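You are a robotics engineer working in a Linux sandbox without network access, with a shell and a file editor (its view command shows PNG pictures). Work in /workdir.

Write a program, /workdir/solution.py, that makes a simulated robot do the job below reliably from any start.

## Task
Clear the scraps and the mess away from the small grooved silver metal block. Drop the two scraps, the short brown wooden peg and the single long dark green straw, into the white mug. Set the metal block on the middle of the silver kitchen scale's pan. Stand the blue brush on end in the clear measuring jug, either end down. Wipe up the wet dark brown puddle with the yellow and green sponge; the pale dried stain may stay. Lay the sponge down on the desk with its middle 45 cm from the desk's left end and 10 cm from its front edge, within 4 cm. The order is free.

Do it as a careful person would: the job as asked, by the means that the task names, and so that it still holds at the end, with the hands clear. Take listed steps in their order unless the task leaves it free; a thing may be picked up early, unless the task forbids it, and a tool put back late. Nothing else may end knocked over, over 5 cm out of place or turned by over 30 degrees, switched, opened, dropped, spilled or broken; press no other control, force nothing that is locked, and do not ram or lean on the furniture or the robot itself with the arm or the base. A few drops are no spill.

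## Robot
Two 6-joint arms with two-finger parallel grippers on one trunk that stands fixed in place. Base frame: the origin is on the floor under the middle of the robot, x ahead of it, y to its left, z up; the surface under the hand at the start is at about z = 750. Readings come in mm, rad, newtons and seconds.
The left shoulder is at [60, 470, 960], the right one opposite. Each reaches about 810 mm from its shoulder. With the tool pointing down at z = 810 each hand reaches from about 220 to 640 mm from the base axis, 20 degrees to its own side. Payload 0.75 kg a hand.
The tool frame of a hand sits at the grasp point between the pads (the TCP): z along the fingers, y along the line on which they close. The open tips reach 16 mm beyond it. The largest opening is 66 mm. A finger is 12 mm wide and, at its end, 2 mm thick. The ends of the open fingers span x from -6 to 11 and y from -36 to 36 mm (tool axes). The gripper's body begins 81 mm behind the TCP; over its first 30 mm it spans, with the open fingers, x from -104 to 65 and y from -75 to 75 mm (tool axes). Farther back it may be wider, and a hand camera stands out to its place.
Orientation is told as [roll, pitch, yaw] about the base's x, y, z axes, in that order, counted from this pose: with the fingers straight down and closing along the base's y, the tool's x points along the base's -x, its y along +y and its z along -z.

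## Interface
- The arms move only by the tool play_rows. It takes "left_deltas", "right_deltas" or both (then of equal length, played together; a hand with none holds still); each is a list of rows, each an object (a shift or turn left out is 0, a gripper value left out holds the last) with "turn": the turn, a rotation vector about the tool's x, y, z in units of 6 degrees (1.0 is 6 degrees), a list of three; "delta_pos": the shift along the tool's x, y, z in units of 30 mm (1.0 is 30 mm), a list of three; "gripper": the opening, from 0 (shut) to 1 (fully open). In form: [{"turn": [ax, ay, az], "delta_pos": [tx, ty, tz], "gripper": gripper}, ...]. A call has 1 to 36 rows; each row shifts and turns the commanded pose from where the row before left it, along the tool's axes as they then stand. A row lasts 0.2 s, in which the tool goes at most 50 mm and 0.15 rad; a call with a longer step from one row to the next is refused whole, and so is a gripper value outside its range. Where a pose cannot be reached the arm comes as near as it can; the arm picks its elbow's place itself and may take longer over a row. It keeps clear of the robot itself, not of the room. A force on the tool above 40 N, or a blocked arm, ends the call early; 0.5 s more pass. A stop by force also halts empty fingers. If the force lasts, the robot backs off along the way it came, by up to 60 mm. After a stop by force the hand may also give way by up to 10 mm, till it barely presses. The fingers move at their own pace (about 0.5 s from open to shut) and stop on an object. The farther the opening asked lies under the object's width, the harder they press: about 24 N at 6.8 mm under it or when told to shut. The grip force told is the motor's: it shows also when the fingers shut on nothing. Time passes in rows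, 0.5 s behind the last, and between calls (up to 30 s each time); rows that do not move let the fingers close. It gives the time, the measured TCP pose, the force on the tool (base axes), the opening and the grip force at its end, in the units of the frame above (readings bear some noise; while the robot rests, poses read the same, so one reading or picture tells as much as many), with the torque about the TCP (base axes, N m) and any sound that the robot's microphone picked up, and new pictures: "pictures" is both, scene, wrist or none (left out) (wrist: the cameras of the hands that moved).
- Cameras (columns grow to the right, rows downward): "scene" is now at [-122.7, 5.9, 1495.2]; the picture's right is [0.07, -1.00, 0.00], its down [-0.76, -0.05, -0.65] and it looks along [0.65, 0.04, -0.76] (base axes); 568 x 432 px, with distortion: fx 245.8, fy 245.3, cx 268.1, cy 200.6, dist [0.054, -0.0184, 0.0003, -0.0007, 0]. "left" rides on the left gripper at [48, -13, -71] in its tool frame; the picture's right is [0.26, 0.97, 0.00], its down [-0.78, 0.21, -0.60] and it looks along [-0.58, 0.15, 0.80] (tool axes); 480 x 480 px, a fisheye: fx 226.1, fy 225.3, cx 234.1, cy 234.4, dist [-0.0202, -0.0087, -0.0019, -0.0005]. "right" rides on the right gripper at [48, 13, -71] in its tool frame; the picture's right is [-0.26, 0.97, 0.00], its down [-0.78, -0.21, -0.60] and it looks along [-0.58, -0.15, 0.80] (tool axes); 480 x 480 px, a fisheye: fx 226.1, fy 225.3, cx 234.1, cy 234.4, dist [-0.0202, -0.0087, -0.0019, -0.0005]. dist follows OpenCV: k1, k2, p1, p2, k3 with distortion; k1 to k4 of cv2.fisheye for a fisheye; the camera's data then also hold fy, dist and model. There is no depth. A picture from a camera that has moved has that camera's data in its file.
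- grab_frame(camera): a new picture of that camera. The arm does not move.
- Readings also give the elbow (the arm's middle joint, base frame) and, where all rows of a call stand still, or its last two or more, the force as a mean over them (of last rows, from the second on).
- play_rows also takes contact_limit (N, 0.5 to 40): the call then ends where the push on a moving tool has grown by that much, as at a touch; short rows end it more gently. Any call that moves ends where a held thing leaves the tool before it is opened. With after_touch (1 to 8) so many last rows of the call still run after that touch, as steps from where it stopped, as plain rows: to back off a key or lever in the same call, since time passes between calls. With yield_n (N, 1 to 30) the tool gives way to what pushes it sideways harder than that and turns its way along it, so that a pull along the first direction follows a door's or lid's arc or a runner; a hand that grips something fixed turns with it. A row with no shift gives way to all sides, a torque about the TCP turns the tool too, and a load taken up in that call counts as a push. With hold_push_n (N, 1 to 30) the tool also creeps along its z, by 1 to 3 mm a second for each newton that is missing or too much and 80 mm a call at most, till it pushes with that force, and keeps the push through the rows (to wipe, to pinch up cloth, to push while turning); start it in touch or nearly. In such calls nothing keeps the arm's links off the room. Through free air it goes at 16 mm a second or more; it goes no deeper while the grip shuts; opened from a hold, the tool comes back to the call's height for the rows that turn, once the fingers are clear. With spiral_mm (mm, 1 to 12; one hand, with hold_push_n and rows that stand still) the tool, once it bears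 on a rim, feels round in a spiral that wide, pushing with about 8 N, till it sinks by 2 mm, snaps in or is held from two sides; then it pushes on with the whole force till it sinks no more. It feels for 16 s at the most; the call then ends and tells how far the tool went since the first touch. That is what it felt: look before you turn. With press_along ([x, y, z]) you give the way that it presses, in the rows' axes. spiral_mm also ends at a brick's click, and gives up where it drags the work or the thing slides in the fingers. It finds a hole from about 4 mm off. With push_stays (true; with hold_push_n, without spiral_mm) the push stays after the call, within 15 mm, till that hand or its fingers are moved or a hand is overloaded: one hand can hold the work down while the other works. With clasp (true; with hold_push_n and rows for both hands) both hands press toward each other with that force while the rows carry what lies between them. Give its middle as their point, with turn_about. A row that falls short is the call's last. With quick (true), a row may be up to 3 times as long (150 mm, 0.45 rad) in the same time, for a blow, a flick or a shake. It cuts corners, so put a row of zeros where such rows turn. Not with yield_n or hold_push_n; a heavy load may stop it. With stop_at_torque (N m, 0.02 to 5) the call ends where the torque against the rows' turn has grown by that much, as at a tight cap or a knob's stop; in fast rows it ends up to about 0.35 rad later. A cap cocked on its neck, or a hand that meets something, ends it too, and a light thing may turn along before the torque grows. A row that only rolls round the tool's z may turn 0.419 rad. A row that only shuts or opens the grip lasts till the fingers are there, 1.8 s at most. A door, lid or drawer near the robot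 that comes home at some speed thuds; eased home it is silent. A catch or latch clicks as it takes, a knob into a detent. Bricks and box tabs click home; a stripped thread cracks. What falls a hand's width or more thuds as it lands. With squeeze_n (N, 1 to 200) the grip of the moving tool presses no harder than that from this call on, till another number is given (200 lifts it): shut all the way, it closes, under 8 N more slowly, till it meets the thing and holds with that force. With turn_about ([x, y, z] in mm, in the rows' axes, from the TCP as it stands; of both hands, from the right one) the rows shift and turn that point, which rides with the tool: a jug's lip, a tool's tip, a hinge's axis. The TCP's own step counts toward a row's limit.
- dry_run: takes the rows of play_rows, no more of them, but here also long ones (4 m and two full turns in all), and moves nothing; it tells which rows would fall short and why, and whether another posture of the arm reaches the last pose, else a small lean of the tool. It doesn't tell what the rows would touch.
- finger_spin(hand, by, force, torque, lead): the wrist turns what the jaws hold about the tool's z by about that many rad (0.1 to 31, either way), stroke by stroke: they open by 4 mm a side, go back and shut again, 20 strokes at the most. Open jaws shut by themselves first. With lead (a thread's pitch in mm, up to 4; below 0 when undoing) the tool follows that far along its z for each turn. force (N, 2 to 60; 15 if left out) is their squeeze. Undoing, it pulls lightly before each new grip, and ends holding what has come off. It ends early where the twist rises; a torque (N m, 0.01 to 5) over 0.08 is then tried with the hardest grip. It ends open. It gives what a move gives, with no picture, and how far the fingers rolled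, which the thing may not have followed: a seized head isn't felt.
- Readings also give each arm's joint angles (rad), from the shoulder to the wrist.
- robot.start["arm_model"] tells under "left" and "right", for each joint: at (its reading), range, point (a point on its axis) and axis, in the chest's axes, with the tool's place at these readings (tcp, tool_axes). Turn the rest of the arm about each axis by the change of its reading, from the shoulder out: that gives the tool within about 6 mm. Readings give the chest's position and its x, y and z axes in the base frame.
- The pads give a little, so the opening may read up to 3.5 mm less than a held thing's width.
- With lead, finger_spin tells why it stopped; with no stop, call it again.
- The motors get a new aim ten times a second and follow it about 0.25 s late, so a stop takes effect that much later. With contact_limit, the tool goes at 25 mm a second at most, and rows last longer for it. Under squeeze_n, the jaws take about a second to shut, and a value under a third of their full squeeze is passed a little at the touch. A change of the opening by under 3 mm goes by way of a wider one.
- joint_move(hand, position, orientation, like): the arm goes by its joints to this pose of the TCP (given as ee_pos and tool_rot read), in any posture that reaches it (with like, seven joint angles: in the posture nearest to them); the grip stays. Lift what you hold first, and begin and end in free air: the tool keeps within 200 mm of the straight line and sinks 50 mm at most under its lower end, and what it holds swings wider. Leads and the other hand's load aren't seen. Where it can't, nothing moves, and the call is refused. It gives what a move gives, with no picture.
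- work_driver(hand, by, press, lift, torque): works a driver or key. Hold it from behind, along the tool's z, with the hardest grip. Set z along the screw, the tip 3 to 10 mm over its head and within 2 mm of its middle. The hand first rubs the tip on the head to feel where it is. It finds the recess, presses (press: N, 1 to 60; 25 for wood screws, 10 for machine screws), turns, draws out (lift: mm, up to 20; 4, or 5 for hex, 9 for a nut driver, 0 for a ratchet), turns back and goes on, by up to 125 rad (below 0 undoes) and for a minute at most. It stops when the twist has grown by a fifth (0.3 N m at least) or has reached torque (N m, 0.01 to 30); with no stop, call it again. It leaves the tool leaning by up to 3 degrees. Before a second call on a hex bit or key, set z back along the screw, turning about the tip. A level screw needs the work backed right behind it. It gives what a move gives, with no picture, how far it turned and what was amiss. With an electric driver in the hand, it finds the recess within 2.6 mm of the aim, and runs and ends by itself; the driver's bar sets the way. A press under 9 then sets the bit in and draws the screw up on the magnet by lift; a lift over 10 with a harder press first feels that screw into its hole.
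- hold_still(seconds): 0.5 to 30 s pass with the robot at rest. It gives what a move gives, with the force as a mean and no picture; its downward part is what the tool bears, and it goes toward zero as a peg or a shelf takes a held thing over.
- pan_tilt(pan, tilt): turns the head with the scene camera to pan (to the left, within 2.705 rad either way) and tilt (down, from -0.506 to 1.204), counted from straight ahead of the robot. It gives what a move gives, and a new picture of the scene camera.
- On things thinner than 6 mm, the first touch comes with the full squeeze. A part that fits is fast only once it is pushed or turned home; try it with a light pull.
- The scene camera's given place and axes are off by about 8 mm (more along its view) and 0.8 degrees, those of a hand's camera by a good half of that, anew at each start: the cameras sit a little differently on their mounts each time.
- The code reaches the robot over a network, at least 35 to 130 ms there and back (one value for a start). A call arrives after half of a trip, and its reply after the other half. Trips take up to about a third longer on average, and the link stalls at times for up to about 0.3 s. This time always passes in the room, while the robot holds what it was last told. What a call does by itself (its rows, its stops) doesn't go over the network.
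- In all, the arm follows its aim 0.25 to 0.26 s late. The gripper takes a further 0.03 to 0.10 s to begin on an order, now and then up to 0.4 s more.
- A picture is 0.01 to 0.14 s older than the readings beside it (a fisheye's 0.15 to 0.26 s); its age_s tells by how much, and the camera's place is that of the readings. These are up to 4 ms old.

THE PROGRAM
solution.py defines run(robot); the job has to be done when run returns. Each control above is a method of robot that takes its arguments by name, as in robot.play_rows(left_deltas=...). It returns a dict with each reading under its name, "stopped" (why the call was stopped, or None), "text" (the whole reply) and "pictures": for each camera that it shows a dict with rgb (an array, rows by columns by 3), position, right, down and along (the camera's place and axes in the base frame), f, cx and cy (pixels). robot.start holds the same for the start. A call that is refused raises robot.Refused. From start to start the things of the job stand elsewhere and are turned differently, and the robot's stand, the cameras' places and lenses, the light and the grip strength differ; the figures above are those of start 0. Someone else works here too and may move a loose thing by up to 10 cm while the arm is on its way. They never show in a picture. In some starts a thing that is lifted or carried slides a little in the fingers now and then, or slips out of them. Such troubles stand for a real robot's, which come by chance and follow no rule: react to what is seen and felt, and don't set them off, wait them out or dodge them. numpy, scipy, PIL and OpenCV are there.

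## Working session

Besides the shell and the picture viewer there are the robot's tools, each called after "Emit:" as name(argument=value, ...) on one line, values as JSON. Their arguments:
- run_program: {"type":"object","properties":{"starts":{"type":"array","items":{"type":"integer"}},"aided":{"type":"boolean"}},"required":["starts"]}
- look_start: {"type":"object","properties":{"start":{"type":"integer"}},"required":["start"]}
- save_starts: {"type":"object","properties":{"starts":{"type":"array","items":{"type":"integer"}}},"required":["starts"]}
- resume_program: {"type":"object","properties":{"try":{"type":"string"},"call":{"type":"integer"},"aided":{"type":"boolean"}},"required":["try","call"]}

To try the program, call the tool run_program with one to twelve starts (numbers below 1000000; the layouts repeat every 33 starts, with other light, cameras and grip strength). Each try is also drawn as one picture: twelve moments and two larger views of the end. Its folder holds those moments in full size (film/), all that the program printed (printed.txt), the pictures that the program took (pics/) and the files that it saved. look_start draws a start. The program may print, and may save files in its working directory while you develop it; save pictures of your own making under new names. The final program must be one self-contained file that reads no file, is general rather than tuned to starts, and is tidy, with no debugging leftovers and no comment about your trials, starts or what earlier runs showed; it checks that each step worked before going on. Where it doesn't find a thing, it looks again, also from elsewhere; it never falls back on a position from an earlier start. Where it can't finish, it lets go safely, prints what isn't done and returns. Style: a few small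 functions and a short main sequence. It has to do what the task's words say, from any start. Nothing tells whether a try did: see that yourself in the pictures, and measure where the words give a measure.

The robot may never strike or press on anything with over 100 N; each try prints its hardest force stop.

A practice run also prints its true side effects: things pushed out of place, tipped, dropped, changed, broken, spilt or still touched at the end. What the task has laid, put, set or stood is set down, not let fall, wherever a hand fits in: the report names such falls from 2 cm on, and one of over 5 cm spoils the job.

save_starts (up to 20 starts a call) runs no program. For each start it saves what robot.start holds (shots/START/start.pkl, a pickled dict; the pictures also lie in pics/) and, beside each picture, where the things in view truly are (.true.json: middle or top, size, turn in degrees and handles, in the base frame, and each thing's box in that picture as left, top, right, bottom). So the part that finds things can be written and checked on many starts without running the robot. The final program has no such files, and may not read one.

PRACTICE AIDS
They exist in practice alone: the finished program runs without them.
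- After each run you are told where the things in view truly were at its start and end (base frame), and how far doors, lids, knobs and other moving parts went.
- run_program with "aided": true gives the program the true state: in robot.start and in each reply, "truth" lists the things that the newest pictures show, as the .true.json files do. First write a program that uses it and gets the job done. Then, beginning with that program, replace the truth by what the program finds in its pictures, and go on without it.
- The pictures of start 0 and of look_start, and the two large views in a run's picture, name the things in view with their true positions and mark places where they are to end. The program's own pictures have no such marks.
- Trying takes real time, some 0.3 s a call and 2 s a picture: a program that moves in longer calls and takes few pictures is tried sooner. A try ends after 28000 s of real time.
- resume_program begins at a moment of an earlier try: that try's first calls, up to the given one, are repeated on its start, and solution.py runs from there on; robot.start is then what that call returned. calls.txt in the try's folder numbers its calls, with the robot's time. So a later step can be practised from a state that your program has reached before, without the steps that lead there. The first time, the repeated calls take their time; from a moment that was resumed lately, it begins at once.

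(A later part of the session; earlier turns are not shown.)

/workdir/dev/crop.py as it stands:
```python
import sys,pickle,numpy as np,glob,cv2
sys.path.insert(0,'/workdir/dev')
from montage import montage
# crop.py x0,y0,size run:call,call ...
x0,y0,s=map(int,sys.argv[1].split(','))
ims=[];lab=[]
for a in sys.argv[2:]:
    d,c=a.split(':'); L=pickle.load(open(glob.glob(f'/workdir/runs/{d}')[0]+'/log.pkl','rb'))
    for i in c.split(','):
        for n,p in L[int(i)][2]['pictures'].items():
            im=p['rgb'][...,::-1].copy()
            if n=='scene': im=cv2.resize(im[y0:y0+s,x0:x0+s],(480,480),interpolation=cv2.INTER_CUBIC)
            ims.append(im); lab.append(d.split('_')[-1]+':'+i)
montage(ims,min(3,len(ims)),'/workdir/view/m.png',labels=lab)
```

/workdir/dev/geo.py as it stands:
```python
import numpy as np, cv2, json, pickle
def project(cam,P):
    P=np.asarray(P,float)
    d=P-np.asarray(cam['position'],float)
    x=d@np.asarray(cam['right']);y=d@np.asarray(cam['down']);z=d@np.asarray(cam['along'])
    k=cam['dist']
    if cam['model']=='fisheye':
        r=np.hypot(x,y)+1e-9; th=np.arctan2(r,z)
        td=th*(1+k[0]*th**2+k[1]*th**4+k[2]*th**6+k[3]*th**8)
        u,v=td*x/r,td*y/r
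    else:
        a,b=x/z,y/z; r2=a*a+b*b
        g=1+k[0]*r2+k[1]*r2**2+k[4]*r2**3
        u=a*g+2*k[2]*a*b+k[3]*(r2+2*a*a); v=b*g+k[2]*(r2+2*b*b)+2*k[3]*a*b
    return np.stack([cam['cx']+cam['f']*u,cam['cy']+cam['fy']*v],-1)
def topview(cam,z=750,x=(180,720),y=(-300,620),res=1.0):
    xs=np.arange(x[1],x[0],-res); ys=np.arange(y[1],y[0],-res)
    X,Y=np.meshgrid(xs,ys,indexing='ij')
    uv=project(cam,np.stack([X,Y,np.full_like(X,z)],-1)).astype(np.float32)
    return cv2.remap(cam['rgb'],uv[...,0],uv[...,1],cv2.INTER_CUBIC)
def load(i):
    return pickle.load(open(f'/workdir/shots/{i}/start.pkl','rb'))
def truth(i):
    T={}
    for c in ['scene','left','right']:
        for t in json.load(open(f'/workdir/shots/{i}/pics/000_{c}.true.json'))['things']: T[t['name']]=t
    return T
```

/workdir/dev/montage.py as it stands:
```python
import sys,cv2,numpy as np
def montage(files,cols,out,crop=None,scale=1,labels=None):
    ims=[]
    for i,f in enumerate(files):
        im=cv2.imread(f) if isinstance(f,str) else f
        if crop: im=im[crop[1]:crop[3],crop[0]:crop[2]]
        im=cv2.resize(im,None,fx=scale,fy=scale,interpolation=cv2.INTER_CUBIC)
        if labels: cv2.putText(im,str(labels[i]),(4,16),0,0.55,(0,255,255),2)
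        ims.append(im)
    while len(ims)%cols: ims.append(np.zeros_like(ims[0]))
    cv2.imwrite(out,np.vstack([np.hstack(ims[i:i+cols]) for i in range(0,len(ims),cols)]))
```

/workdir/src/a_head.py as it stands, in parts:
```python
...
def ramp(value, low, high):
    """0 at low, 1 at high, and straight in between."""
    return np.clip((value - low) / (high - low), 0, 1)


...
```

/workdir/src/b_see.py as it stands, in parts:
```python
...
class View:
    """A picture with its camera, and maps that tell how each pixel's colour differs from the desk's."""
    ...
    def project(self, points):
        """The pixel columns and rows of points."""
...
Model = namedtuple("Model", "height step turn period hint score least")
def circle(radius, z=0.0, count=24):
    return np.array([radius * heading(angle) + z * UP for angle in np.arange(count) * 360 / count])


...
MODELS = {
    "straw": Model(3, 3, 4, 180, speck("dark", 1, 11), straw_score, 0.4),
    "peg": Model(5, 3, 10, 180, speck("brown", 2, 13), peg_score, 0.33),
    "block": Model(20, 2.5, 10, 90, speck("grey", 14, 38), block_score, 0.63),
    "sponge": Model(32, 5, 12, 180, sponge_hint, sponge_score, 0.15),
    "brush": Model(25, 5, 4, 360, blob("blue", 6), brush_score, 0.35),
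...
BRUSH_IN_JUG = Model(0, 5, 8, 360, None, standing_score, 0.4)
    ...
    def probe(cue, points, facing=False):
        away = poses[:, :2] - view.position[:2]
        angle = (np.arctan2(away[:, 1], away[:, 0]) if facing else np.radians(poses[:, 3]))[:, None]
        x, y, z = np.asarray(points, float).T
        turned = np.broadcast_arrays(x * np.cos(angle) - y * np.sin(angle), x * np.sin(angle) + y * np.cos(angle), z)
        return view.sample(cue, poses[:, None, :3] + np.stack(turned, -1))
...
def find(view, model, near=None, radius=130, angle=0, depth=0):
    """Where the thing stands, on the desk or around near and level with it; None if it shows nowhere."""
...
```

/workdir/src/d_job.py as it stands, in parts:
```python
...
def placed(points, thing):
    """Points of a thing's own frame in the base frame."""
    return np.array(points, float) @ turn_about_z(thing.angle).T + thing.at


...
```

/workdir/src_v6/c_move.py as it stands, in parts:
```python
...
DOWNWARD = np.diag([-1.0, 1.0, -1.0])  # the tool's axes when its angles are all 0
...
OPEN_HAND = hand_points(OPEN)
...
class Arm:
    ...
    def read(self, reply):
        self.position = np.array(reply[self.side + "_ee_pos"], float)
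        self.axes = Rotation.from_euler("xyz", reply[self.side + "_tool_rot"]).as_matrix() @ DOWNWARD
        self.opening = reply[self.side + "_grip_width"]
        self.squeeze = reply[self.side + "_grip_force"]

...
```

View /workdir/view/m.png

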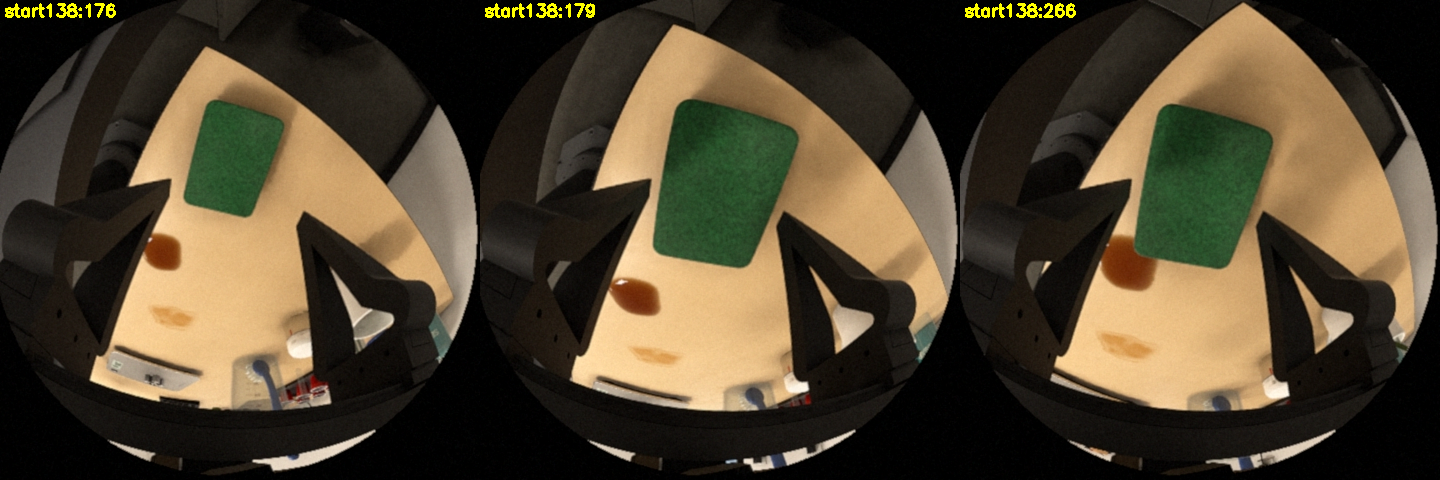

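```bash
cd /workdir && cat > dev/t_touch.py <<'E'
import pickle,glob,numpy as np,collections
np.set_printoptions(precision=0,suppress=True,linewidth=200)
rows=[]
for d in sorted(glob.glob('/workdir/runs/0[23]*')):
    try: L=pickle.load(open(d+'/log.pkl','rb'))
    except Exception: continue
    if int(d.split('/')[-1][:3])<28: continue
    i=1; pos={s:np.array(L[0][2][s+'_ee_pos']) for s in('left','right')}; seq=[]
    for i,(n,k,r) in enumerate(L[1:],1):
        side='left' if 'left_deltas' in k else 'right'
        still='hold_push_n' in k and len(k[side+'_deltas'])==10 and all(np.abs(x['delta_pos']).max()<1e-6 for x in k[side+'_deltas'])
        if still:
            seq.append((pos[side][2]-r[side+'_ee_pos'][2], r[side+'_wrist_force'][2], k['hold_push_n'], r[side+'_ee_pos'][2], r[side+'_grip_force'], i))
        elif seq:
            rows.append((d.split('/')[-1],seq)); seq=[]
        if 'left_ee_pos' in r: pos={s:np.array(r[s+'_ee_pos']) for s in('left','right')}
print(len(rows), collections.Counter(len(s) for _,s in rows))
for d,s in rows:
    if len(s)==1 or s[0][0]<2.2*s[0][2]: print(d,s[0][5],'f',s[0][2],'sink',np.array([x[0] for x in s]),'Fz',np.array([x[1] for x in s]),'z',round(s[-1][3]),'grip',s[-1][4])
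E
python dev/t_touch.py; cat dev/lib.py | head -30
```

```text
257 Counter({2: 152, 1: 45, 3: 38, 4: 7, 5: 6, 6: 6, 8: 2, 7: 1})
028_start102 18 f 4 sink [1.] Fz [10.] z 768 grip 0.9
028_start102 34 f 4 sink [7. 0.] Fz [8. 9.] z 791 grip 21.7
028_start107 14 f 4 sink [4.] Fz [10.] z 767 grip 2.9
028_start107 30 f 4 sink [5.] Fz [11.] z 779 grip 22.1
028_start107 46 f 4 sink [5.] Fz [8.] z 768 grip 1.9
028_start107 78 f 4 sink [0.] Fz [10.] z 768 grip 0.0
028_start107 93 f 4 sink [0.] Fz [10.] z 768 grip 0.0
028_start107 108 f 4 sink [0.] Fz [11.] z 769 grip 0.1
028_start107 239 f 2 sink [0.] Fz [8.] z 790 grip 9.3
028_start107 344 f 4 sink [-0.] Fz [10.] z 785 grip 0.3
028_start107 381 f 5 sink [2.] Fz [10.] z 787 grip 18.4
028_start107 416 f 4 sink [ 7. 10.  3.] Fz [7. 6. 9.] z 772 grip 0.6
028_start107 550 f 4 sink [7. 0.] Fz [9. 9.] z 982 grip 22.6
028_start107 566 f 4 sink [3.] Fz [10.] z 770 grip 0.2
028_start108 14 f 4 sink [7. 0.] Fz [ 8. 10.] z 770 grip 0.2
028_start108 32 f 4 sink [8. 0.] Fz [ 8. 10.] z 793 grip 32.8
028_start109 14 f 4 sink [6.] Fz [10.] z 765 grip 1.9
028_start109 50 f 4 sink [0.] Fz [9.] z 765 grip 0.0
028_start109 67 f 4 sink [0.] Fz [10.] z 765 grip 0.0
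028_start109 87 f 4 sink [0.] Fz [9.] z 765 grip 0.1
028_start109 107 f 4 sink [-0.] Fz [9.] z 764 grip 0.1
028_start109 364 f 4 sink [0.] Fz [10.] z 766 grip 0.0
028_start109 378 f 4 sink [0.] Fz [11.] z 766 grip 0.1
028_start114 14 f 4 sink [6.] Fz [9.] z 767 grip 0.0
028_start121 14 f 4 sink [7. 0.] Fz [12. 11.] z 768 grip 2.3
028_start121 28 f 4 sink [1.] Fz [9.] z 778 grip 33.1
028_start121 63 f 4 sink [8. 0.] Fz [9. 9.] z 792 grip 32.7
028_start121 220 f 4 sink [ 7. 12.  0.] Fz [ 6. 14. 12.] z 768 grip 0.1
028_start121 282 f 4 sink [5.] Fz [8.] z 980 grip 33.0
030_start140 32 f 4 sink [6.] Fz [8.] z 786 grip 0.1
031_start133 18 f 4 sink [4.] Fz [10.] z 768 grip 2.5
031_start142 14 f 4 sink [2.] Fz [10.] z 766 grip 1.0
031_start142 47 f 4 sink [0.] Fz [9.] z 770 grip 1.5
031_start142 220 f 4 sink [8. 5.] Fz [ 8. 10.] z 787 grip 0.0
031_start142 259 f 4 sink [7. 8. 7. 0.] Fz [ 8.  6.  9. 10.] z 764 grip 0.0
031_start151 31 f 2 sink [2.] Fz [9.] z 784 grip 25.7
031_start151 53 f 4 sink [2.] Fz [11.] z 770 grip 2.1
031_start151 85 f 4 sink [8. 0.] Fz [10. 10.] z 775 grip 0.0
031_start151 231 f 4 sink [ 7. 10.  0.] Fz [ 6. 10.  9.] z 767 grip 0.1
032_start134 56 f 4 sink [8. 0.] Fz [ 8. 10.] z 773 grip 2.7
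032_start134 205 f 4 sink [ 6. 15.  0.] Fz [ 7.  8. 12.] z 766 grip 0.0
032_start136 137 f 4 sink [0.] Fz [8.] z 974 grip 31.9
032_start136 170 f 4 sink [ 7. 14.  2.] Fz [ 7.  7. 18.] z 768 grip 0.4
032_start138 14 f 4 sink [4.] Fz [9.] z 766 grip 1.5
032_start138 49 f 4 sink [4.] Fz [10.] z 765 grip 0.0
032_start138 165 f 4 sink [7. 0.] Fz [ 8. 10.] z 963 grip 20.5
032_start138 201 f 4 sink [2.] Fz [9.] z 786 grip 0.1
032_start138 220 f 2 sink [1.] Fz [9.] z 808 grip 0.2
032_start138 234 f 4 sink [8. 8. 6.] Fz [ 7.  7. 10.] z 792 grip 0.3
032_start138 253 f 4 sink [6.] Fz [11.] z 796 grip 16.3
032_start138 270 f 2 sink [2.] Fz [7.] z 808 grip 0.1
032_start138 305 f 2 sink [0.] Fz [7.] z 808 grip 0.0
032_start138 340 f 2 sink [2.] Fz [8.] z 807 grip 0.0
032_start138 375 f 2 sink [1.] Fz [6.] z 808 grip 0.1
032_start138 426 f 2 sink [1.] Fz [7.] z 808 grip 0.1
032_start138 461 f 2 sink [2.] Fz [7.] z 807 grip 0.2
032_start138 496 f 2 sink [2.] Fz [8.] z 807 grip 0.1
032_start138 531 f 2 sink [0.] Fz [9.] z 810 grip 0.0
032_start139 15 f 4 sink [7. 0.] Fz [8. 9.] z 767 grip 0.1
032_start139 91 f 4 sink [6.] Fz [9.] z 761 grip 0.0
032_start143 21 f 4 sink [4.] Fz [9.] z 766 grip 1.5
032_start143 53 f 4 sink [4.] Fz [8.] z 766 grip 0.8
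032_start143 237 f 4 sink [ 8. 12.  0.] Fz [ 4. 11. 11.] z 766 grip 0.1
032_start144 15 f 4 sink [2.] Fz [9.] z 771 grip 0.9
import glob,sys,os,pickle,time
os.chdir('/workdir'); sys.path.insert(0,'/workdir/dev')
import geo
from montage import montage
for f in sorted(glob.glob('/workdir/src/*.py')): exec(compile(open(f).read(),f,'exec'))
np.set_printoptions(precision=1,suppress=True,linewidth=220)
NAMES={'straw':'long drinking straw','peg':'dowel','block':'aluminium offcut','sponge':'sponge','scale':'kitchen scale pan','brush':'dish brush','mug':'mug','jug':'measuring jug'}
def true_pose(T,name):
    if name=='puddle': return np.array(T['desk front strip']['top'])-[340,-450,0]+[280,280,0],0
    if name=='corner': return np.array(T['desk front strip']['top'])-[340,-450,0]+[210,500,0],0
    t=T[NAMES[name]]; c=np.array(t.get('centre',t.get('top')),float); a=t.get('yaw',0)
    if name in('straw','peg'): a+=90
    if name=='scale': c=c-[18,0,0]; a=0
    if name=='mug': c=c-19*heading(a)
    if name=='jug': c=c-14.5*heading(a)
    if name=='sponge':
        k=np.array(t['corners']); d=k[1]-k[0]; a=bearing(d)+(0 if np.hypot(*d[:2])>75 else 90)
    return c,a
```

```bash
cd /workdir && cat > dev/t_body.py <<'E'
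exec(open('/workdir/dev/lib.py').read())
for d in sorted(glob.glob('/workdir/runs/0[0-3]*')):
    try: L=pickle.load(open(d+'/log.pkl','rb'))
    except Exception: continue
    for i,(n,k,r) in enumerate(L):
        if n=='play_rows' and "robot's body" in r['text']:
            side='left' if 'left_deltas' in k else 'right'
            p=np.array(r[side+'_ee_pos']); A=Rotation.from_euler("xyz", r[side + "_tool_rot"]).as_matrix() @ DOWNWARD
            P=p+OPEN_HAND@A.T; m=162-P[:,0]-np.maximum(P[:,2]-878,0); j=m.argmax()
            print(d.split('/')[-1],i,side,p,np.degrees(r[side+'_tool_rot']),'excess %.0f'%m[j],OPEN_HAND[j],P[j],'wrist',p-200*A[:,2],'elbow',np.array(r[side+'_elbow']))
E
python dev/t_body.py | cut -c1-220; grep -l dry_run dev/*.py
```

```text
dev/exp3.py
dev/exp6.pyTraceback (most recent call last):
  File "/workdir/dev/t_body.py", line 5, in <module>
    for i,(n,k,r) in enumerate(L):
          ^^^^^^^
ValueError: not enough values to unpack (expected 3, got 2)
```

```bash
cd /workdir && sed -i 's/    for i,(n,k,r) in enumerate(L):/    if not isinstance(L,list) or len(L[0])!=3: continue\n    for i,(n,k,r) in enumerate(L):/' dev/t_body.py; python dev/t_body.py | cut -c1-220; cat dev/exp6.py | tail -30
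```

```text
010_start20 98 left [234.9 115.1 767.2] [-1.   5.6 93.7] excess 6 [-35.  75. -77.] [156.  152.3 839.1] wrist [230.1 134.4 966.2] elbow [ 145.   301.1 1199.9]
015_start16 228 right [199.  154.4 853.1] [ -3.3 -19.4  69.1] excess 23 [ 17.  54. -25.] [139.  152.4 868.1] wrist [ 164.5   96.7 1041.5] elbow [ 111.1 -194.9 1085. ]
015_start16 230 right [199.1 154.1 853.3] [ -3.3 -19.3  69.1] excess 23 [ 17.  54. -25.] [139.1 152.1 868.3] wrist [ 164.7   96.6 1041.7] elbow [ 111.1 -194.9 1085. ]
015_start16 235 right [206.6 149.1 848.6] [ -4.2 -18.5  70.1] excess 18 [ 28.  75. -77.] [114.2 130.3 907.3] wrist [ 171.3   94.5 1037.8] elbow [ 114.  -196.  1084.9]
015_start16 252 right [239.9 127.9 801.7] [ -4.3 -18.1  70. ] excess 14 [ 28.  75. -77.] [147.5 109.6 860.6] wrist [204.6  74.8 991.3] elbow [ 132. -200. 1085.]
015_start22 246 left [226.7 199.7 827.4] [ -0.4   5.3 102.2] excess 1 [-26.  61. -55.] [160.2 217.  879.3] wrist [ 221.4  217.6 1026.5] elbow [ 113.1  386.9 1249. ]
017_start16 195 left [241.7 198.4 765.3] [-0.2  4.9 91.2] excess -4 [-35.  75. -77.] [165.6 238.3 838.8] wrist [240.7 215.6 964.6] elbow [ 152.   340.9 1222. ]
017_start16 196 left [241.8 198.3 765.3] [-0.3  4.9 91. ] excess -4 [-35.  75. -77.] [165.7 238.4 838.7] wrist [240.5 215.3 964.6] elbow [ 152.   340.9 1222. ]
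017_start20 194 left [240.8 134.2 767.8] [-0.2 10.3 94.3] excess -0 [-35.  75. -77.] [162.2 176.6 837.1] wrist [237.5 169.9 964.6] elbow [ 149.8  318.  1210.1]
017_start20 195 left [240.9 134.3 767.8] [-0.2 10.3 94.3] excess -0 [-35.  75. -77.] [162.3 176.7 837.1] wrist [237.6 170.  964.6] elbow [ 149.8  318.  1210.1]
017_start22 201 left [245.1 210.8 768.7] [ -0.5   5.3 101.9] excess -0 [-35.  75. -77.] [162.4 236.3 841.4] wrist [239.5 228.6 967.8] elbow [ 149.   350.  1227.1]
021_start16 267 left [242.8 198.8 765.3] [-0.7  4.6 91.2] excess -4 [-35.  75. -77.] [166.  238.2 838.4] wrist [240.1 214.7 964.6] elbow [ 150.9  341.  1222. ]
021_start22 217 left [244.3 210.  768.7] [ -0.5   5.1 101.7] excess 0 [-35.  75. -77.] [161.7 235.4 841.6] wrist [238.9 227.  967.9] elbow [ 149.  349. 1226.]
021_start22 218 left [244.1 209.9 768.6] [  0.    5.3 101.9] excess -0 [-35.  75. -77.] [162.1 235.5 842.1] wrist [240.3 227.9 967.8] elbow [ 149.9  349.  1226.2]
021_start22 301 left [245.6 207.9 768.6] [ -0.1   5.2 101.5] excess -2 [-35.  75. -77.] [163.6 234.  842. ] wrist [241.6 225.6 967.8] elbow [ 150.2  348.  1226.1]
021_start8 293 left [241.2 151.  765.6] [-0.4  9.8 88.8] excess -3 [ 28.  75. -77.] [165.4 138.  845.7] wrist [240.5 185.1 962.7] elbow [ 152.1  325.  1212.9]
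021_start8 294 left [241.2 150.9 765.5] [-0.4  9.8 88.8] excess -3 [ 28.  75. -77.] [165.4 137.9 845.6] wrist [240.5 185.  962.6] elbow [ 152.1  325.  1212.9]
028_start107 233 left [264.2 285.4 768.5] [-2.1 22.  89.9] excess -24 [ 28.  75. -77.] [186.4 287.4 847.8] wrist [256.9 360.3 953.8] elbow [ 171.9  407.  1237. ]
028_start107 382 right [327.5  57.5 781.1] [  -1.2   21.8 -168.6] excess -21 [-104.  -22. -125.] [183.4  48.3 859. ] wrist [255.6  38.8 966.8] elbow [ 158.  -213.8 1095.8]
028_start107 474 left [280.3  82.1 802.3] [  28.5   -0.1 -109.9] excess -10 [-35. -75. -77.] [171.9  84.2 834.2] wrist [190.6 114.9 978. ] elbow [ 123.1  299.  1205.1]
028_start107 505 left [238.3 161.7 764.6] [ 0.4  9.7 92. ] excess -0 [-35.  75. -77.] [162.2 206.6 835.1] wrist [238.5 195.4 961.7] elbow [ 150.9  329.  1215.8]
028_start107 506 left [238.3 161.6 764.6] [ 0.4  9.7 92. ] excess -0 [-35.  75. -77.] [162.2 206.5 835.1] wrist [238.5 195.3 961.7] elbow [ 151.8  328.9 1215.9]
028_start107 526 left [244.2 167.8 765.4] [ 0.2  9.3 90.3] excess -7 [-35.  75. -77.] [169.3 214.4 836. ] wrist [244.8 200.1 962.8] elbow [ 154.8  331.8 1216.1]
028_start107 527 left [244.3 167.7 765.4] [ 0.2  9.4 90.1] excess -7 [-35.  75. -77.] [169.4 214.7 835.9] wrist [244.8 200.4 962.7] elbow [ 154.8  331.8 1216.1]
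028_start108 255 left [238.6 143.6 767.9] [-1.   9.8 89.1] excess -0 [ 28.  75. -77.] [162.1 130.1 847.3] wrist [235.7 177.7 965. ] elbow [ 149.   322.  1213.1]
028_start108 256 left [238.7 143.7 766.9] [-1.   9.8 89.1] excess -0 [ 28.  75. -77.] [162.2 130.2 846.3] wrist [235.8 177.8 964. ] elbow [ 148.9  322.3 1211.9]
030_start108 67 left [238.2 133.7 767. ] [  0.9  -9.6 -89. ] excess 1 [ 28. -75. -77.] [161.3 172.6 837. ] wrist [234.4 167.1 964.2] elbow [ 148.2  315.9 1209. ]
030_start108 68 left [238.2 133.6 766.9] [  0.9  -9.6 -89. ] excess 1 [ 28. -75. -77.] [161.3 172.5 836.9] wrist [234.4 167.  964.1] elbow [ 148.2  315.9 1209. ]
030_start140 65 left [237.7 140.2 766.5] [  0.6  -9.3 -90. ] excess 0 [-35. -75. -77.] [161.9 118.  847.4] wrist [235.7 172.5 963.9] elbow [ 149.1  319.  1211. ]
030_start140 66 left [237.8 140.  766.3] [  0.6  -9.4 -90. ] excess -0 [-35. -75. -77.] [162.  117.9 847.2] wrist [235.8 172.7 963.6] elbow [ 149.1  319.  1211. ]
031_start151 283 left [239.5 194.4 764.3] [  0.1  -4.5 -97.6] excess 1 [-35. -75. -77.] [161.2 175.8 843.7] wrist [241.2 210.1 963.7] elbow [ 151.9  337.9 1219.9]
032_start134 148 left [236.4 126.9 768.4] [  0.7 -10.2 -91.3] excess 2 [-35. -75. -77.] [160.  107.7 849.5] wrist [234.8 162.4 965.2] elbow [ 148.   314.8 1208. ]
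032_start134 149 left [236.4 126.9 768. ] [  0.7 -10.3 -91.3] excess 2 [-35. -75. -77.] [160.  107.8 849.1] wrist [234.8 162.7 964.8] elbow [ 148.   314.8 1208. ]
032_start138 144 left [237.2 135.8 768.5] [  0.2 -10.2 -89.2] excess 1 [ 28. -75. -77.] [161.4 175.9 839.1] wrist [236.1 171.2 965.3] elbow [ 149.1  318.9 1211. ]
032_start138 145 left [237.1 136.  768.3] [  0.2 -10.2 -89.2] excess 1 [ 28. -75. -77.] [161.3 176.1 838.9] wrist [236.  171.4 965.1] elbow [ 149.1  318.9 1211. ]
032_start138 220 left [251.6 385.6 807.5] [ 29.5  17.9 -50.3] excess 1 [ 28. -75. -77.] [161.1 333.1 844.7] wrist [209.9 281.6 973.2] elbow [ 130.1  381.9 1244.1]
032_start138 270 left [263.8 355.7 807.8] [ 28.6   8.1 -60.7] excess -1 [ 28. -75. -77.] [162.9 325.7 843.1] wrist [192.4 287.3 981.7] elbow [ 115.   394.  1251.1]
032_start138 305 left [258.1 356.6 808. ] [ 29.4  17.6 -55.5] excess -1 [ 28. -75. -77.] [163.2 312.7 845.3] wrist [207.  257.6 974.1] elbow [ 128.8  369.9 1240.9]
032_start138 340 left [259.2 359.3 807.2] [ 29.4  17.7 -55.5] excess -2 [ 28. -75. -77.] [164.3 315.3 844.6] wrist [208.3 260.  973.2] elbow [ 129.9  370.9 1241.1]
032_start138 375 left [258.2 363.7 807.6] [ 29.5  18.  -56.5] excess -1 [ 28. -75. -77.] [162.6 321.2 844.9] wrist [205.7 264.5 973.1] elbow [ 129.2  372.9 1242. ]
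032_start138 409 left [257.8 365.8 809.2] [ 29.8  17.3 -56.1] excess -0 [ 28. -75. -77.] [162.  323.  845.7] wrist [204.1 267.5 974.9] elbow [ 127.   375.9 1243.1]
032_start138 410 left [257.9 366.1 808.5] [ 29.8  17.4 -56.3] excess 0 [ 28. -75. -77.] [162.  323.7 845.1] wrist [204.  267.8 974.1] elbow [ 127.   375.9 1243.1]
032_start138 411 left [257.8 366.2 808.4] [ 29.8  17.4 -56.3] excess 0 [ 28. -75. -77.] [161.9 323.8 845. ] wrist [203.9 267.9 974. ] elbow [ 127.   375.9 1243.1]
032_start138 426 left [259.9 364.4 807.8] [ 29.4  17.5 -57.1] excess -2 [ 28. -75. -77.] [163.8 323.1 845.1] wrist [206.  267.1 974. ] elbow [ 128.   375.1 1243.1]
032_start138 461 left [259.4 368.5 807.4] [ 29.4  17.7 -57.9] excess -1 [ 28. -75. -77.] [162.8 328.4 844.8] wrist [204.5 271.4 973.4] elbow [ 127.8  376.9 1243.1]
032_start138 496 left [260.4 370.8 807.4] [ 29.3  17.2 -59.2] excess -1 [ 28. -75. -77.] [162.8 333.2 844.8] wrist [202.9 276.3 974. ] elbow [ 126.  380. 1245.]
032_start138 531 left [263.6 378.4 809.5] [ 29.6  17.5 -62.7] excess -2 [ 28. -75. -77.] [163.7 346.7 846.4] wrist [199.8 286.5 975.3] elbow [ 123.1  387.  1246.7]
032_start138 565 left [265.  384.4 812. ] [ 29.4  17.8 -66. ] excess -2 [ 28. -75. -77.] [163.7 358.3 849.4] wrist [197.  295.8 977.9] elbow [ 120.   393.9 1250. ]
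032_start138 566 left [264.8 384.5 811.8] [ 29.3  17.8 -66. ] excess -2 [ 28. -75. -77.] [163.6 358.4 849.4] wrist [197.2 296.  977.9] elbow [ 120.   393.9 1250. ]
032_start138 567 left [264.7 384.6 811.7] [ 29.3  17.9 -66. ] excess -2 [ 28. -75. -77.] [163.5 358.4 849.3] wrist [197.2 295.8 977.7] elbow [ 120.   393.9 1250. ]
032_start139 184 left [240.  180.6 766.5] [  0.6  -4.8 -87.6] excess -1 [ 28. -75. -77.] [162.9 211.7 840.1] wrist [237.3 197.3 965.8] elbow [ 149.2  333.2 1217.9]
032_start139 185 left [240.  180.6 766.5] [  0.5  -4.8 -87.5] excess -1 [ 28. -75. -77.] [162.9 211.6 840.2] wrist [237.5 197.3 965.8] elbow [ 149.2  333.2 1217.9]
032_start139 253 left [264.7 318.6 771.1] [   0.4   20.1 -105.1] excess -14 [-35. -75. -77.] [176.4 281.1 830.9] wrist [245.5 252.6 958.9] elbow [ 157.9  355.9 1225.9]
032_start143 145 left [236.  141.1 766.5] [  0.3  -9.7 -92.6] excess 2 [-35. -75. -77.] [159.7 122.9 847.9] wrist [236.5 174.7 963.6] elbow [ 150.   319.9 1210.8]
032_start143 146 left [236.  140.9 765.4] [  0.3  -9.7 -92.6] excess 2 [-35. -75. -77.] [159.7 122.7 846.8] wrist [236.5 174.5 962.5] elbow [ 150.1  319.  1210. ]
032_start143 251 left [296.3 304.7 773.3] [  1.1  15.6 179.5] excess -0 [-104.   22. -125.] [162.3 286.2 866.1] wrist [242.6 309.  965.9] elbow [ 152.   388.8 1239.9]
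032_start144 110 left [239.3  78.2 768.5] [  0.5 -10.2 -87.4] excess 0 [ 28. -75. -77.] [161.8 115.8 838.7] wrist [235.9 113.5 965.3] elbow [ 149.1  289.9 1191. ]
    floor = arm.position[2] - (pose[2] - hold.tips); print("floor", floor)
    r = arm.play([{}] * 2); show("still")
    arm.aim_where_it_is()
    arm.follow(raised(arm.aim, 40), step=10); show("up40")
    arm.settle(raised(pose, floor + 25)); show("settle")
    arm.lower(raised(pose, floor - 2), 5); show("low")
    r = arm.play([{"gripper": 0}] + [{}] * 5, squeeze_n=8); show("sq8", r); arm.look()
    for f in (8, 12, 8):
        r = arm.play([{"gripper": 0}] + [{}] * 5, squeeze_n=f); show(f"sq{f}", r)
    arm.load = (placed(hold.body, thing) + floor * UP - arm.position) @ tool_axes(pose); arm.floor = floor
    arm.offsets.append((thing.at - room.things.pop("sponge").at)[:2]); arm.picked_at = np.array([*arm.position, *pose[3:]])
    arm.follow(raised(arm.aim, 70)); show("lift"); arm.look(); room.head_view()
    wet = room.wet; sole = arm.load[::2].mean(0)
    angle = arm.picked_at[3] + bearing(wet.mean(0) - arm.shoulder) - bearing(arm.picked_at[:3] - arm.shoulder)
    poses = [shifted(pose_with(sole, place, angle, arm.picked_at[4]), arm.offset()) for place in strokes_over(wet, angle)]
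    print("first", poses[0], len(poses))
    goal = plan_set_down(room, arm, [sponge_goal(room.need("desk's corner"))])
    for attempt in range(2):
        arm.travel(raised(poses[0], 55), room.posts()); arm.settle(raised(poses[0], 25)); show("over")
        push(12, 3); arm.look()
        way = [p for a, b in zip(poses[:5], poses[1:5]) for p in arm.line(a, b, 10)]
        rows = [{"delta_pos": list((b - a)[:3] @ arm.aim_axes / 30)} for a, b in zip([poses[0]] + way, way)]
        push(0, 3, rows[:36]); arm.look()
        arm.aim_where_it_is(); arm.follow(raised(arm.aim, 80), step=15); show("up")
        arm.travel(raised(goal, 55), room.posts())
        print("wet", len(wet_places(room.head_view())))
    arm.settle(raised(goal, 25)); show("goal"); push(12, 1); arm.aim_where_it_is()
    r = arm.play([{"gripper": 1}] + [{}] * 3, squeeze_n=200); show("open", r); arm.load = NOTHING; arm.look()
    arm.follow(raised(arm.aim, 80), step=10); show("up"); arm.look()
    room.wiped = True; room.survey()
```

```bash
cd /workdir && grep -n "BRUSH_IN_JUG\|SURVEY" runs/032_start143/notes.txt | tail -22 | cut -c1-140; grep -h "BRUSH_IN_JUG  " runs/03[012]*/notes.txt | awk '{print $(NF-3)}' | sort | uniq -c | tr '\n' ' '
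```

```text
39:   #38 sfind BRUSH_IN_JUG NONE [582.4 109.2 750. ] 64.53 0.12 d [35.8 36.2]
41:#38 SURVEY t 67.4 ['block', 'brush', 'peg', 'sponge', 'straw'] wet 184
63:   #73 sfind BRUSH_IN_JUG NONE [583.8 109.5 750. ] 66.13 0.12 d [35.5 36.2]
65:#73 SURVEY t 121.8 ['block', 'brush', 'peg', 'sponge', 'straw'] wet 184 block off [13.5  7.3  0. ]
85:   #103 sfind BRUSH_IN_JUG NONE [586.4 109.  750. ] 61.73 0.12 d [36.2 36.2]
87:#103 SURVEY t 180.1 ['block', 'brush', 'sponge', 'straw'] wet 184 block off [13.2  7.3  0. ]
110:   #133 sfind BRUSH_IN_JUG NONE [585.9 110.  750. ] 67.73 0.12 d [36.2 36.2]
112:#133 SURVEY t 235.8 ['block', 'brush', 'sponge'] wet 188 block off [13.1  7.1  0. ]
140:   #170 sfind BRUSH_IN_JUG NONE [548.2  94.8 750. ] 48.0 0.29 d [-22.5  36.2]
142:#170 SURVEY t 305.2 ['block', 'sponge'] wet 189 block off [13.5  7.3  0. ]
161:   #182 sfind BRUSH_IN_JUG NONE [540.4 100.2 750. ] 40.0 0.35 d [-32.   41.3]
163:#182 SURVEY t 353.8 ['block', 'sponge'] wet 190 block off [13.2  7.3  0. ]
182:   #194 sfind BRUSH_IN_JUG NONE [559.9  94.8 750. ] 53.2 0.29 d [-11.5  36. ]
184:#194 SURVEY t 400.7 ['block', 'sponge'] wet 190 block off [13.8  7.9  0. ]
207:   #209 sfind BRUSH_IN_JUG NONE [548.6  95.  750. ] 48.0 0.29 d [-23.5  36.2]
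209:#209 SURVEY t 445.4 ['block', 'sponge'] wet 190 block off [13.   6.9  0. ]
242:   #272 sfind BRUSH_IN_JUG NONE [559.   95.2 750. ] 51.87 0.3 d [-13.2  36.2]
244:#272 SURVEY t 562.1 ['block', 'sponge'] wet 0 block off [13.   6.9  0. ] sponge off [-10.2   3.3]
260:   #274 sfind BRUSH_IN_JUG NONE [546.3  99.7 750. ] 42.67 0.35 d [-25.4  41.3]
262:#274 SURVEY t 570.4 ['block', 'sponge'] wet 0 block off [12.3  7.7  0. ] sponge off [-9.8  3.6]
278:   #276 sfind BRUSH_IN_JUG NONE [550.   95.4 750. ] 48.0 0.3 d [-22.   36.2]
280:#276 SURVEY t 582.8 ['block', 'sponge'] wet 0 block off [14.3  7.5  0. ] sponge off [-10.4   3.2]
      2 0.5       4 0.51       4 0.52       3 0.6       9 0.61       4 0.62       1 0.65       2 0.67       2 0.68       3 0.69       1 0.7       1 0.95       2 d 
```

```bash
cd /workdir && python dev/crop.py 230,30,150 032_start143:133,170,272 032_start138:171 032_start136:189 032_start134:223
```

```text
(no output)
```

View /workdir/view/m.png

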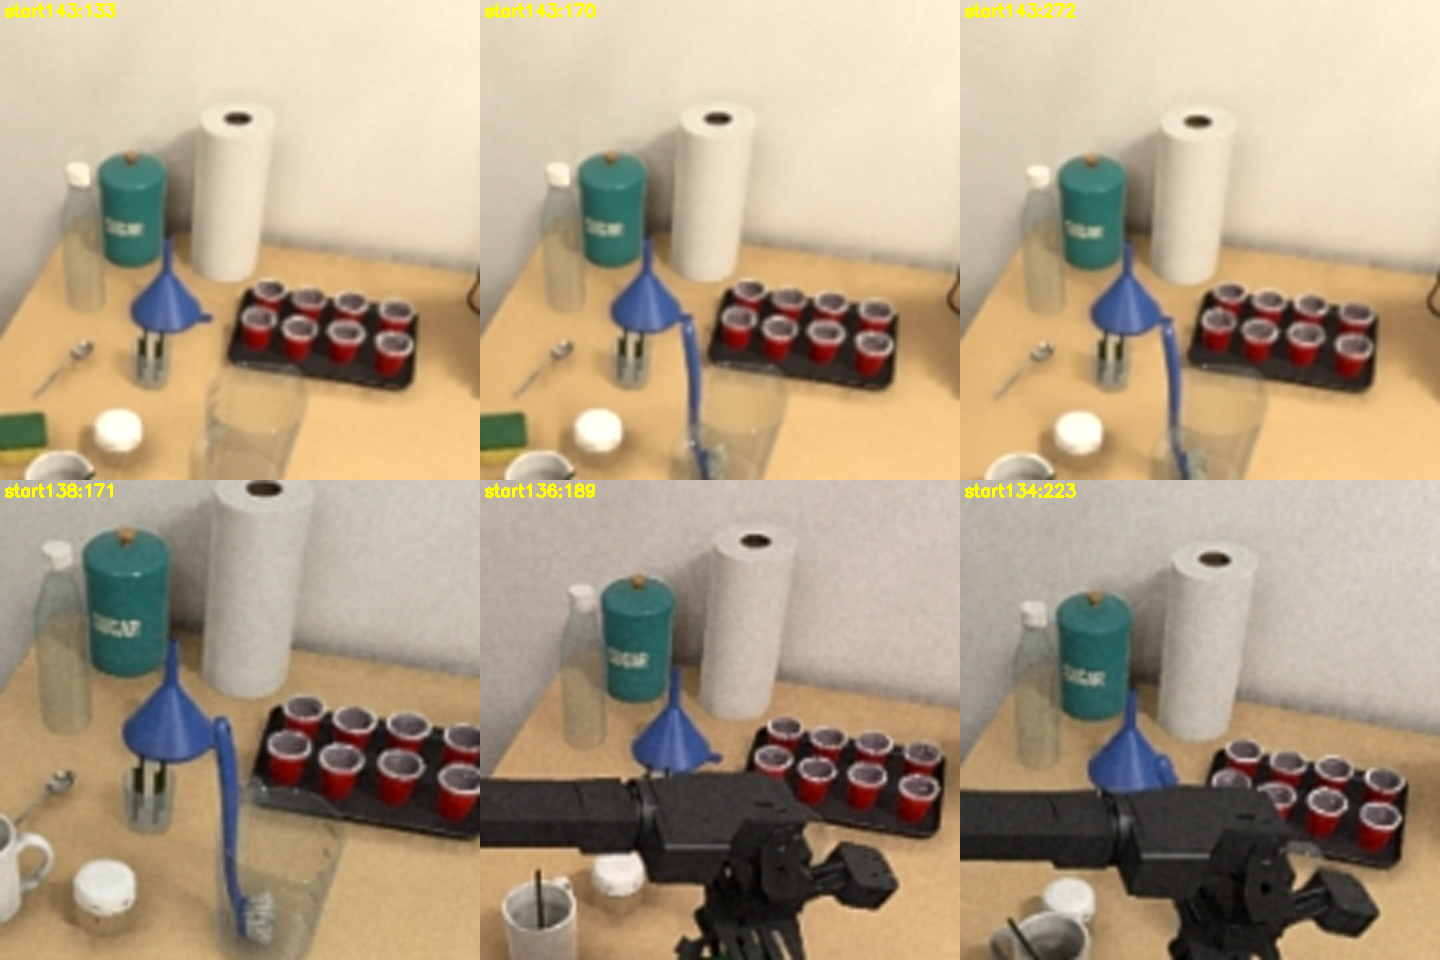

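```bash
cd /workdir && cat > dev/t_stand.py <<'E'
exec(open('/workdir/dev/lib.py').read())
def new_score(probe):
    def along(slope):
        heights = np.linspace(35, 195, 16)
        blue = probe("blue", np.c_[slope * (heights - 35), 0 * heights, heights])
        return np.sqrt(blue[:, :8].mean(-1) * blue[:, 8:].mean(-1))
    return np.max([along(slope) for slope in (0.15, 0.35, 0.55)], 0)
NEW = Model(0, 6, 12, 360, None, new_score, -1)
from multiprocessing import Pool
def one(d):
    out=[]
    try: L=pickle.load(open(d+'/log.pkl','rb'))
    except Exception: return out
    if not isinstance(L,list) or len(L[0])!=3: return out
    idx=[i for i,(n,k,r) in enumerate(L) if n=='pan_tilt' and k=={'pan':0.3,'tilt':0.92} and r['left_ee_pos'][1]>560]
    for i in idx[:1]+idx[-3:]:
        r=L[i][2]; v=View(r['pictures']['scene']); jug=find(v,MODELS['jug'])
        if not jug: out.append((d,i,'nojug')); continue
        t=time.time(); f=find(v,NEW,jug.at,60); t=time.time()-t; o=find(v,BRUSH_IN_JUG._replace(least=-1),jug.at,30)
        tr=[x.get('centre') for x in r.get('truth',[]) if x['name']=='dish brush']
        out.append((d.split('/')[-1],i,round(float(f.score),2),round(float(o.score),2),(f.at-jug.at)[:2],tr,round(t,2)))
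    return out
with Pool(4) as p: R=sum(p.map(one,sorted(glob.glob('/workdir/runs/02[1-9]*')+glob.glob('/workdir/runs/03[0-2]*'))),[])
last=None
for r in R:
    key=(r[0],r[2] if isinstance(r[2],str) else r[2]>0.3)
    if key!=last or (not isinstance(r[2],str) and .15<r[2]<.55): print(*r)
    last=key
E
nproc; python dev/t_stand.py
```

```text
2
021_start16 3 0.0 0.19 [-73.5 -73.5] [] 0.12
021_start16 318 0.75 0.59 [ 64.5 -30.9] [] 0.11
021_start22 3 0.0 0.18 [-73.5 -73.5] [] 0.11
021_start22 322 0.58 0.49 [ 63.9 -11.9] [] 0.12
021_start3 3 0.0 0.31 [-73.5 -73.5] [] 0.12
021_start3 227 0.71 0.66 [65.7 31.3] [] 0.13
021_start8 3 0.0 0.06 [-73.5 -73.5] [] 0.12
021_start8 357 0.92 0.82 [57.9 38.2] [] 0.12
024_start16 3 0.0 0.2 [-73.5 -73.5] [[240.0, 110.0, 770.0]] 0.12
024_start22 3 0.0 0.17 [-73.5 -73.5] [[240.0, 110.0, 770.0]] 0.12
024_start3 3 0.0 0.31 [-73.5 -73.5] [[290.0, 10.0, 770.0]] 0.11
024_start8 3 0.0 0.06 [-73.5 -73.5] [[240.0, 60.0, 770.0]] 0.11
027_start20 3 0.0 0.19 [-73.5 -73.5] [[240.0, 60.0, 770.0]] 0.12
028_start102 3 0.0 0.3 [-73.5 -73.5] [[290.0, 10.0, 770.0]] 0.12
028_start107 3 0.0 0.12 [-73.5 -73.5] [[240.0, 60.0, 770.0]] 0.12
028_start107 588 0.95 0.86 [63.  41.3] [[513.0, 144.0, 858.0]] 0.12
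028_start108 3 0.0 0.31 [-73.5 -73.5] [[240.0, 60.0, 770.0]] 0.11
028_start108 335 0.82 0.65 [61.5 42.2] [[567.0, 134.0, 862.0]] 0.11
028_start109 3 0.0 0.0 [-73.5 -73.5] [[290.0, 60.0, 770.0]] 0.12
028_start109 423 0.85 0.79 [65.1 -3.3] [[531.0, 34.0, 871.0]] 0.13
028_start114 3 0.0 0.19 [-73.5 -73.5] [[290.0, 60.0, 770.0]] 0.12
028_start114 385 0.91 0.82 [67.5 47.8] [[562.0, 143.0, 859.0]] 0.11
028_start121 3 0.0 0.19 [-73.5 -73.5] [[240.0, 110.0, 770.0]] 0.12
028_start121 286 0.68 0.54 [ 67.5 -13.8] [[500.0, 119.0, 872.0]] 0.11
029_start108 3 0.0 0.31 [-73.5 -73.5] [[240.0, 60.0, 770.0]] 0.12
029_start109 3 0.0 0.06 [-73.5 -73.5] [[290.0, 60.0, 770.0]] 0.12
030_start102 3 0.0 0.31 [-73.5 -73.5] [[290.0, 10.0, 770.0]] 0.13
030_start108 3 0.0 0.31 [-73.5 -73.5] [[240.0, 60.0, 770.0]] 0.11
030_start109 3 0.0 0.0 [-73.5 -73.5] [[290.0, 60.0, 770.0]] 0.12
030_start114 3 0.0 0.19 [-73.5 -73.5] [[290.0, 60.0, 770.0]] 0.11
030_start140 3 0.0 0.12 [-73.5 -73.5] [[240.0, 60.0, 770.0]] 0.13
031_start133 3 0.0 0.12 [-73.5 -73.5] [[290.0, 60.0, 770.0]] 0.12
031_start133 205 0.7 0.43 [67.5 53.9] [[527.0, 136.0, 869.0]] 0.12
031_start135 3 0.0 0.31 [-73.5 -73.5] [[290.0, 10.0, 770.0]] 0.11
031_start135 220 0.75 0.65 [61.5 25.3] [[598.0, 95.0, 864.0]] 0.11
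031_start142 3 0.0 0.0 [-73.5 -73.5] [[290.0, 60.0, 770.0]] 0.12
031_start142 325 0.66 0.57 [59.7 43.3] [[547.0, 103.0, 867.0]] 0.11
031_start151 3 0.0 0.13 [-73.5 -73.5] [[240.0, 110.0, 770.0]] 0.11
031_start151 307 0.97 0.95 [51.8 16.2] [[530.0, 159.0, 862.0]] 0.12
032_start134 3 0.0 0.22 [-73.5 -73.5] [[240.0, 60.0, 770.0]] 0.11
032_start134 296 0.65 0.51 [67.5 53.9] [[586.0, 127.0, 867.0]] 0.12
032_start136 3 0.0 0.17 [-73.5 -73.5] [[290.0, 60.0, 770.0]] 0.12
032_start136 288 0.75 0.69 [65.7  8.4] [[561.0, 74.0, 866.0]] 0.11
032_start138 3 0.0 0.19 [-73.5 -73.5] [[240.0, 60.0, 770.0]] 0.06
032_start138 519 0.77 0.61 [60.5 49.8] [[564.0, 128.0, 870.0]] 0.06
032_start139 3 0.0 0.06 [-73.5 -73.5] [[240.0, 110.0, 770.0]] 0.11
032_start139 210 0.68 0.5 [61.5 45.9] [[578.0, 115.0, 870.0]] 0.11
032_start143 3 0.0 0.12 [-73.5 -73.5] [[240.0, 60.0, 770.0]] 0.08
032_start143 272 0.44 0.3 [55.4 61.9] [[531.0, 120.0, 870.0]] 0.06
032_start143 274 0.47 0.35 [58.5 66.9] [[531.0, 120.0, 870.0]] 0.05
032_start143 276 0.45 0.3 [63.6 65.1] [[531.0, 120.0, 870.0]] 0.05
032_start144 3 0.0 0.19 [-73.5 -73.5] [[240.0, 10.0, 770.0]] 0.06
032_start144 138 0.78 0.6 [67.5 42.3] [[523.0, 98.0, 868.0]] 0.06
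```

```bash
cd /workdir && cat > dev/t_stand.py <<'E'
exec(open('/workdir/dev/lib.py').read())
def new_score(probe):
    heights = np.linspace(35, 195, 16)
    def along(slope):
        points = np.c_[slope * (heights - 35), 0 * heights, heights]
        return np.sqrt(ramp(probe("cool", points[:8]), LO, HI).mean(-1) * probe("blue", points[8:]).mean(-1))
    return np.max([along(slope) for slope in (0.15, 0.35, 0.55)], 0)
NEW = Model(0, 6, 12, 360, None, new_score, -1)
if not os.path.exists('/tmp/stand.pkl'):
    P=[]
    for d in sorted(glob.glob('/workdir/runs/02[1-9]*')+glob.glob('/workdir/runs/03[0-2]*')):
        try: L=pickle.load(open(d+'/log.pkl','rb'))
        except Exception: continue
        idx=[i for i,(n,k,r) in enumerate(L) if n=='pan_tilt' and k=={'pan':0.3,'tilt':0.92} and r['left_ee_pos'][1]>560]
        for i in idx[:1]+idx[-1:]:
            p=L[i][2]['pictures']['scene']; jug=find(View(p),MODELS['jug'])
            if jug: P.append((d.split('/')[-1],i,p,tuple(jug)))
    for s in range(33):
        p=pickle.load(open(f'shots/{s}/start.pkl','rb'))['pictures']['scene']; jug=find(View(p),MODELS['jug'])
        if jug: P.append(('shot',s,p,tuple(jug)))
    pickle.dump(P,open('/tmp/stand.pkl','wb'))
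P=pickle.load(open('/tmp/stand.pkl','rb'))
for LO,HI,R in ((.55,1.15,45),(.4,.8,45),(.55,1.15,60),(.7,1.0,45)):
    S=[(round(float(find(View(p),NEW,j[0],R).score),2),n[-3:]) for n,i,p,j in P]
    print(LO,HI,R,' '.join(f'{s}' +(f'({n})' if .05<s<.6 else '') for s,n in sorted(S) if s>0.02))
E
python dev/t_stand.py
```

```text
0.55 1.15 45 0.35(143) 0.36(hot) 0.5(t22) 0.56(133) 0.56(134) 0.6 0.64 0.64 0.65 0.68 0.7 0.71 0.73 0.77 0.79 0.83 0.84 0.91 0.93 0.97
0.4 0.8 45 0.04 0.47(hot) 0.57(143) 0.68 0.71 0.76 0.8 0.83 0.86 0.88 0.88 0.89 0.9 0.91 0.95 0.96 0.97 0.99 1.0 1.0 1.0
0.55 1.15 60 0.44(hot) 0.45(143) 0.57(t22) 0.59(134) 0.66 0.68 0.7 0.71 0.73 0.75 0.77 0.78 0.79 0.81 0.83 0.87 0.9 0.92 0.95 0.97
0.7 1.0 45 0.34(hot) 0.36(143) 0.53(t22) 0.57(133) 0.59(134) 0.66 0.67 0.69 0.72 0.72 0.74 0.76 0.77 0.8 0.83 0.87 0.92 0.97 0.99 1.0
```

```bash
cd /workdir && cat > /tmp/t.py <<'E'
exec(open('/workdir/dev/t_stand.py').read().split('for LO,HI')[0])
LO,HI=.4,.8
ims=[]
for n,i,p,j in P:
    if n!='shot' and not n.endswith('143'): continue
    v=View(p); f=find(v,NEW,j[0],45)
    if f.score>.1:
        print(n,i,f,j)
        im=cv2.resize(p['rgb'][...,::-1],None,fx=4,fy=4,interpolation=cv2.INTER_CUBIC)
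        h=np.linspace(35,195,16)
        for sl in (.15,.35,.55):
            for c,r in zip(*v.project(placed(np.c_[sl*(h-35),0*h,h],f))): cv2.circle(im,(int(c*4+2),int(r*4+2)),1,(0,0,255),-1)
        c,r=v.project(j[0]+[0,0,100]); c=int(c*4);r=int(r*4)
        ims.append(im[r-240:r+240,c-240:c+240])
montage(ims,len(ims),'/workdir/view/m.png')
E
python /tmp/t.py
```

```text
032_start143 276 Found(at=array([558.5, 106.1, 750. ]), angle=np.float64(33.0), score=np.float32(0.5657669)) (array([572. ,  59.2, 750. ]), np.float64(0.0), np.float32(0.34908608))
shot 30 Found(at=array([681.9, 233.2, 750. ]), angle=np.float64(42.2), score=np.float32(0.46973035)) (array([629.7, 184.3, 750. ]), np.float64(0.0), np.float32(0.5600274))
```

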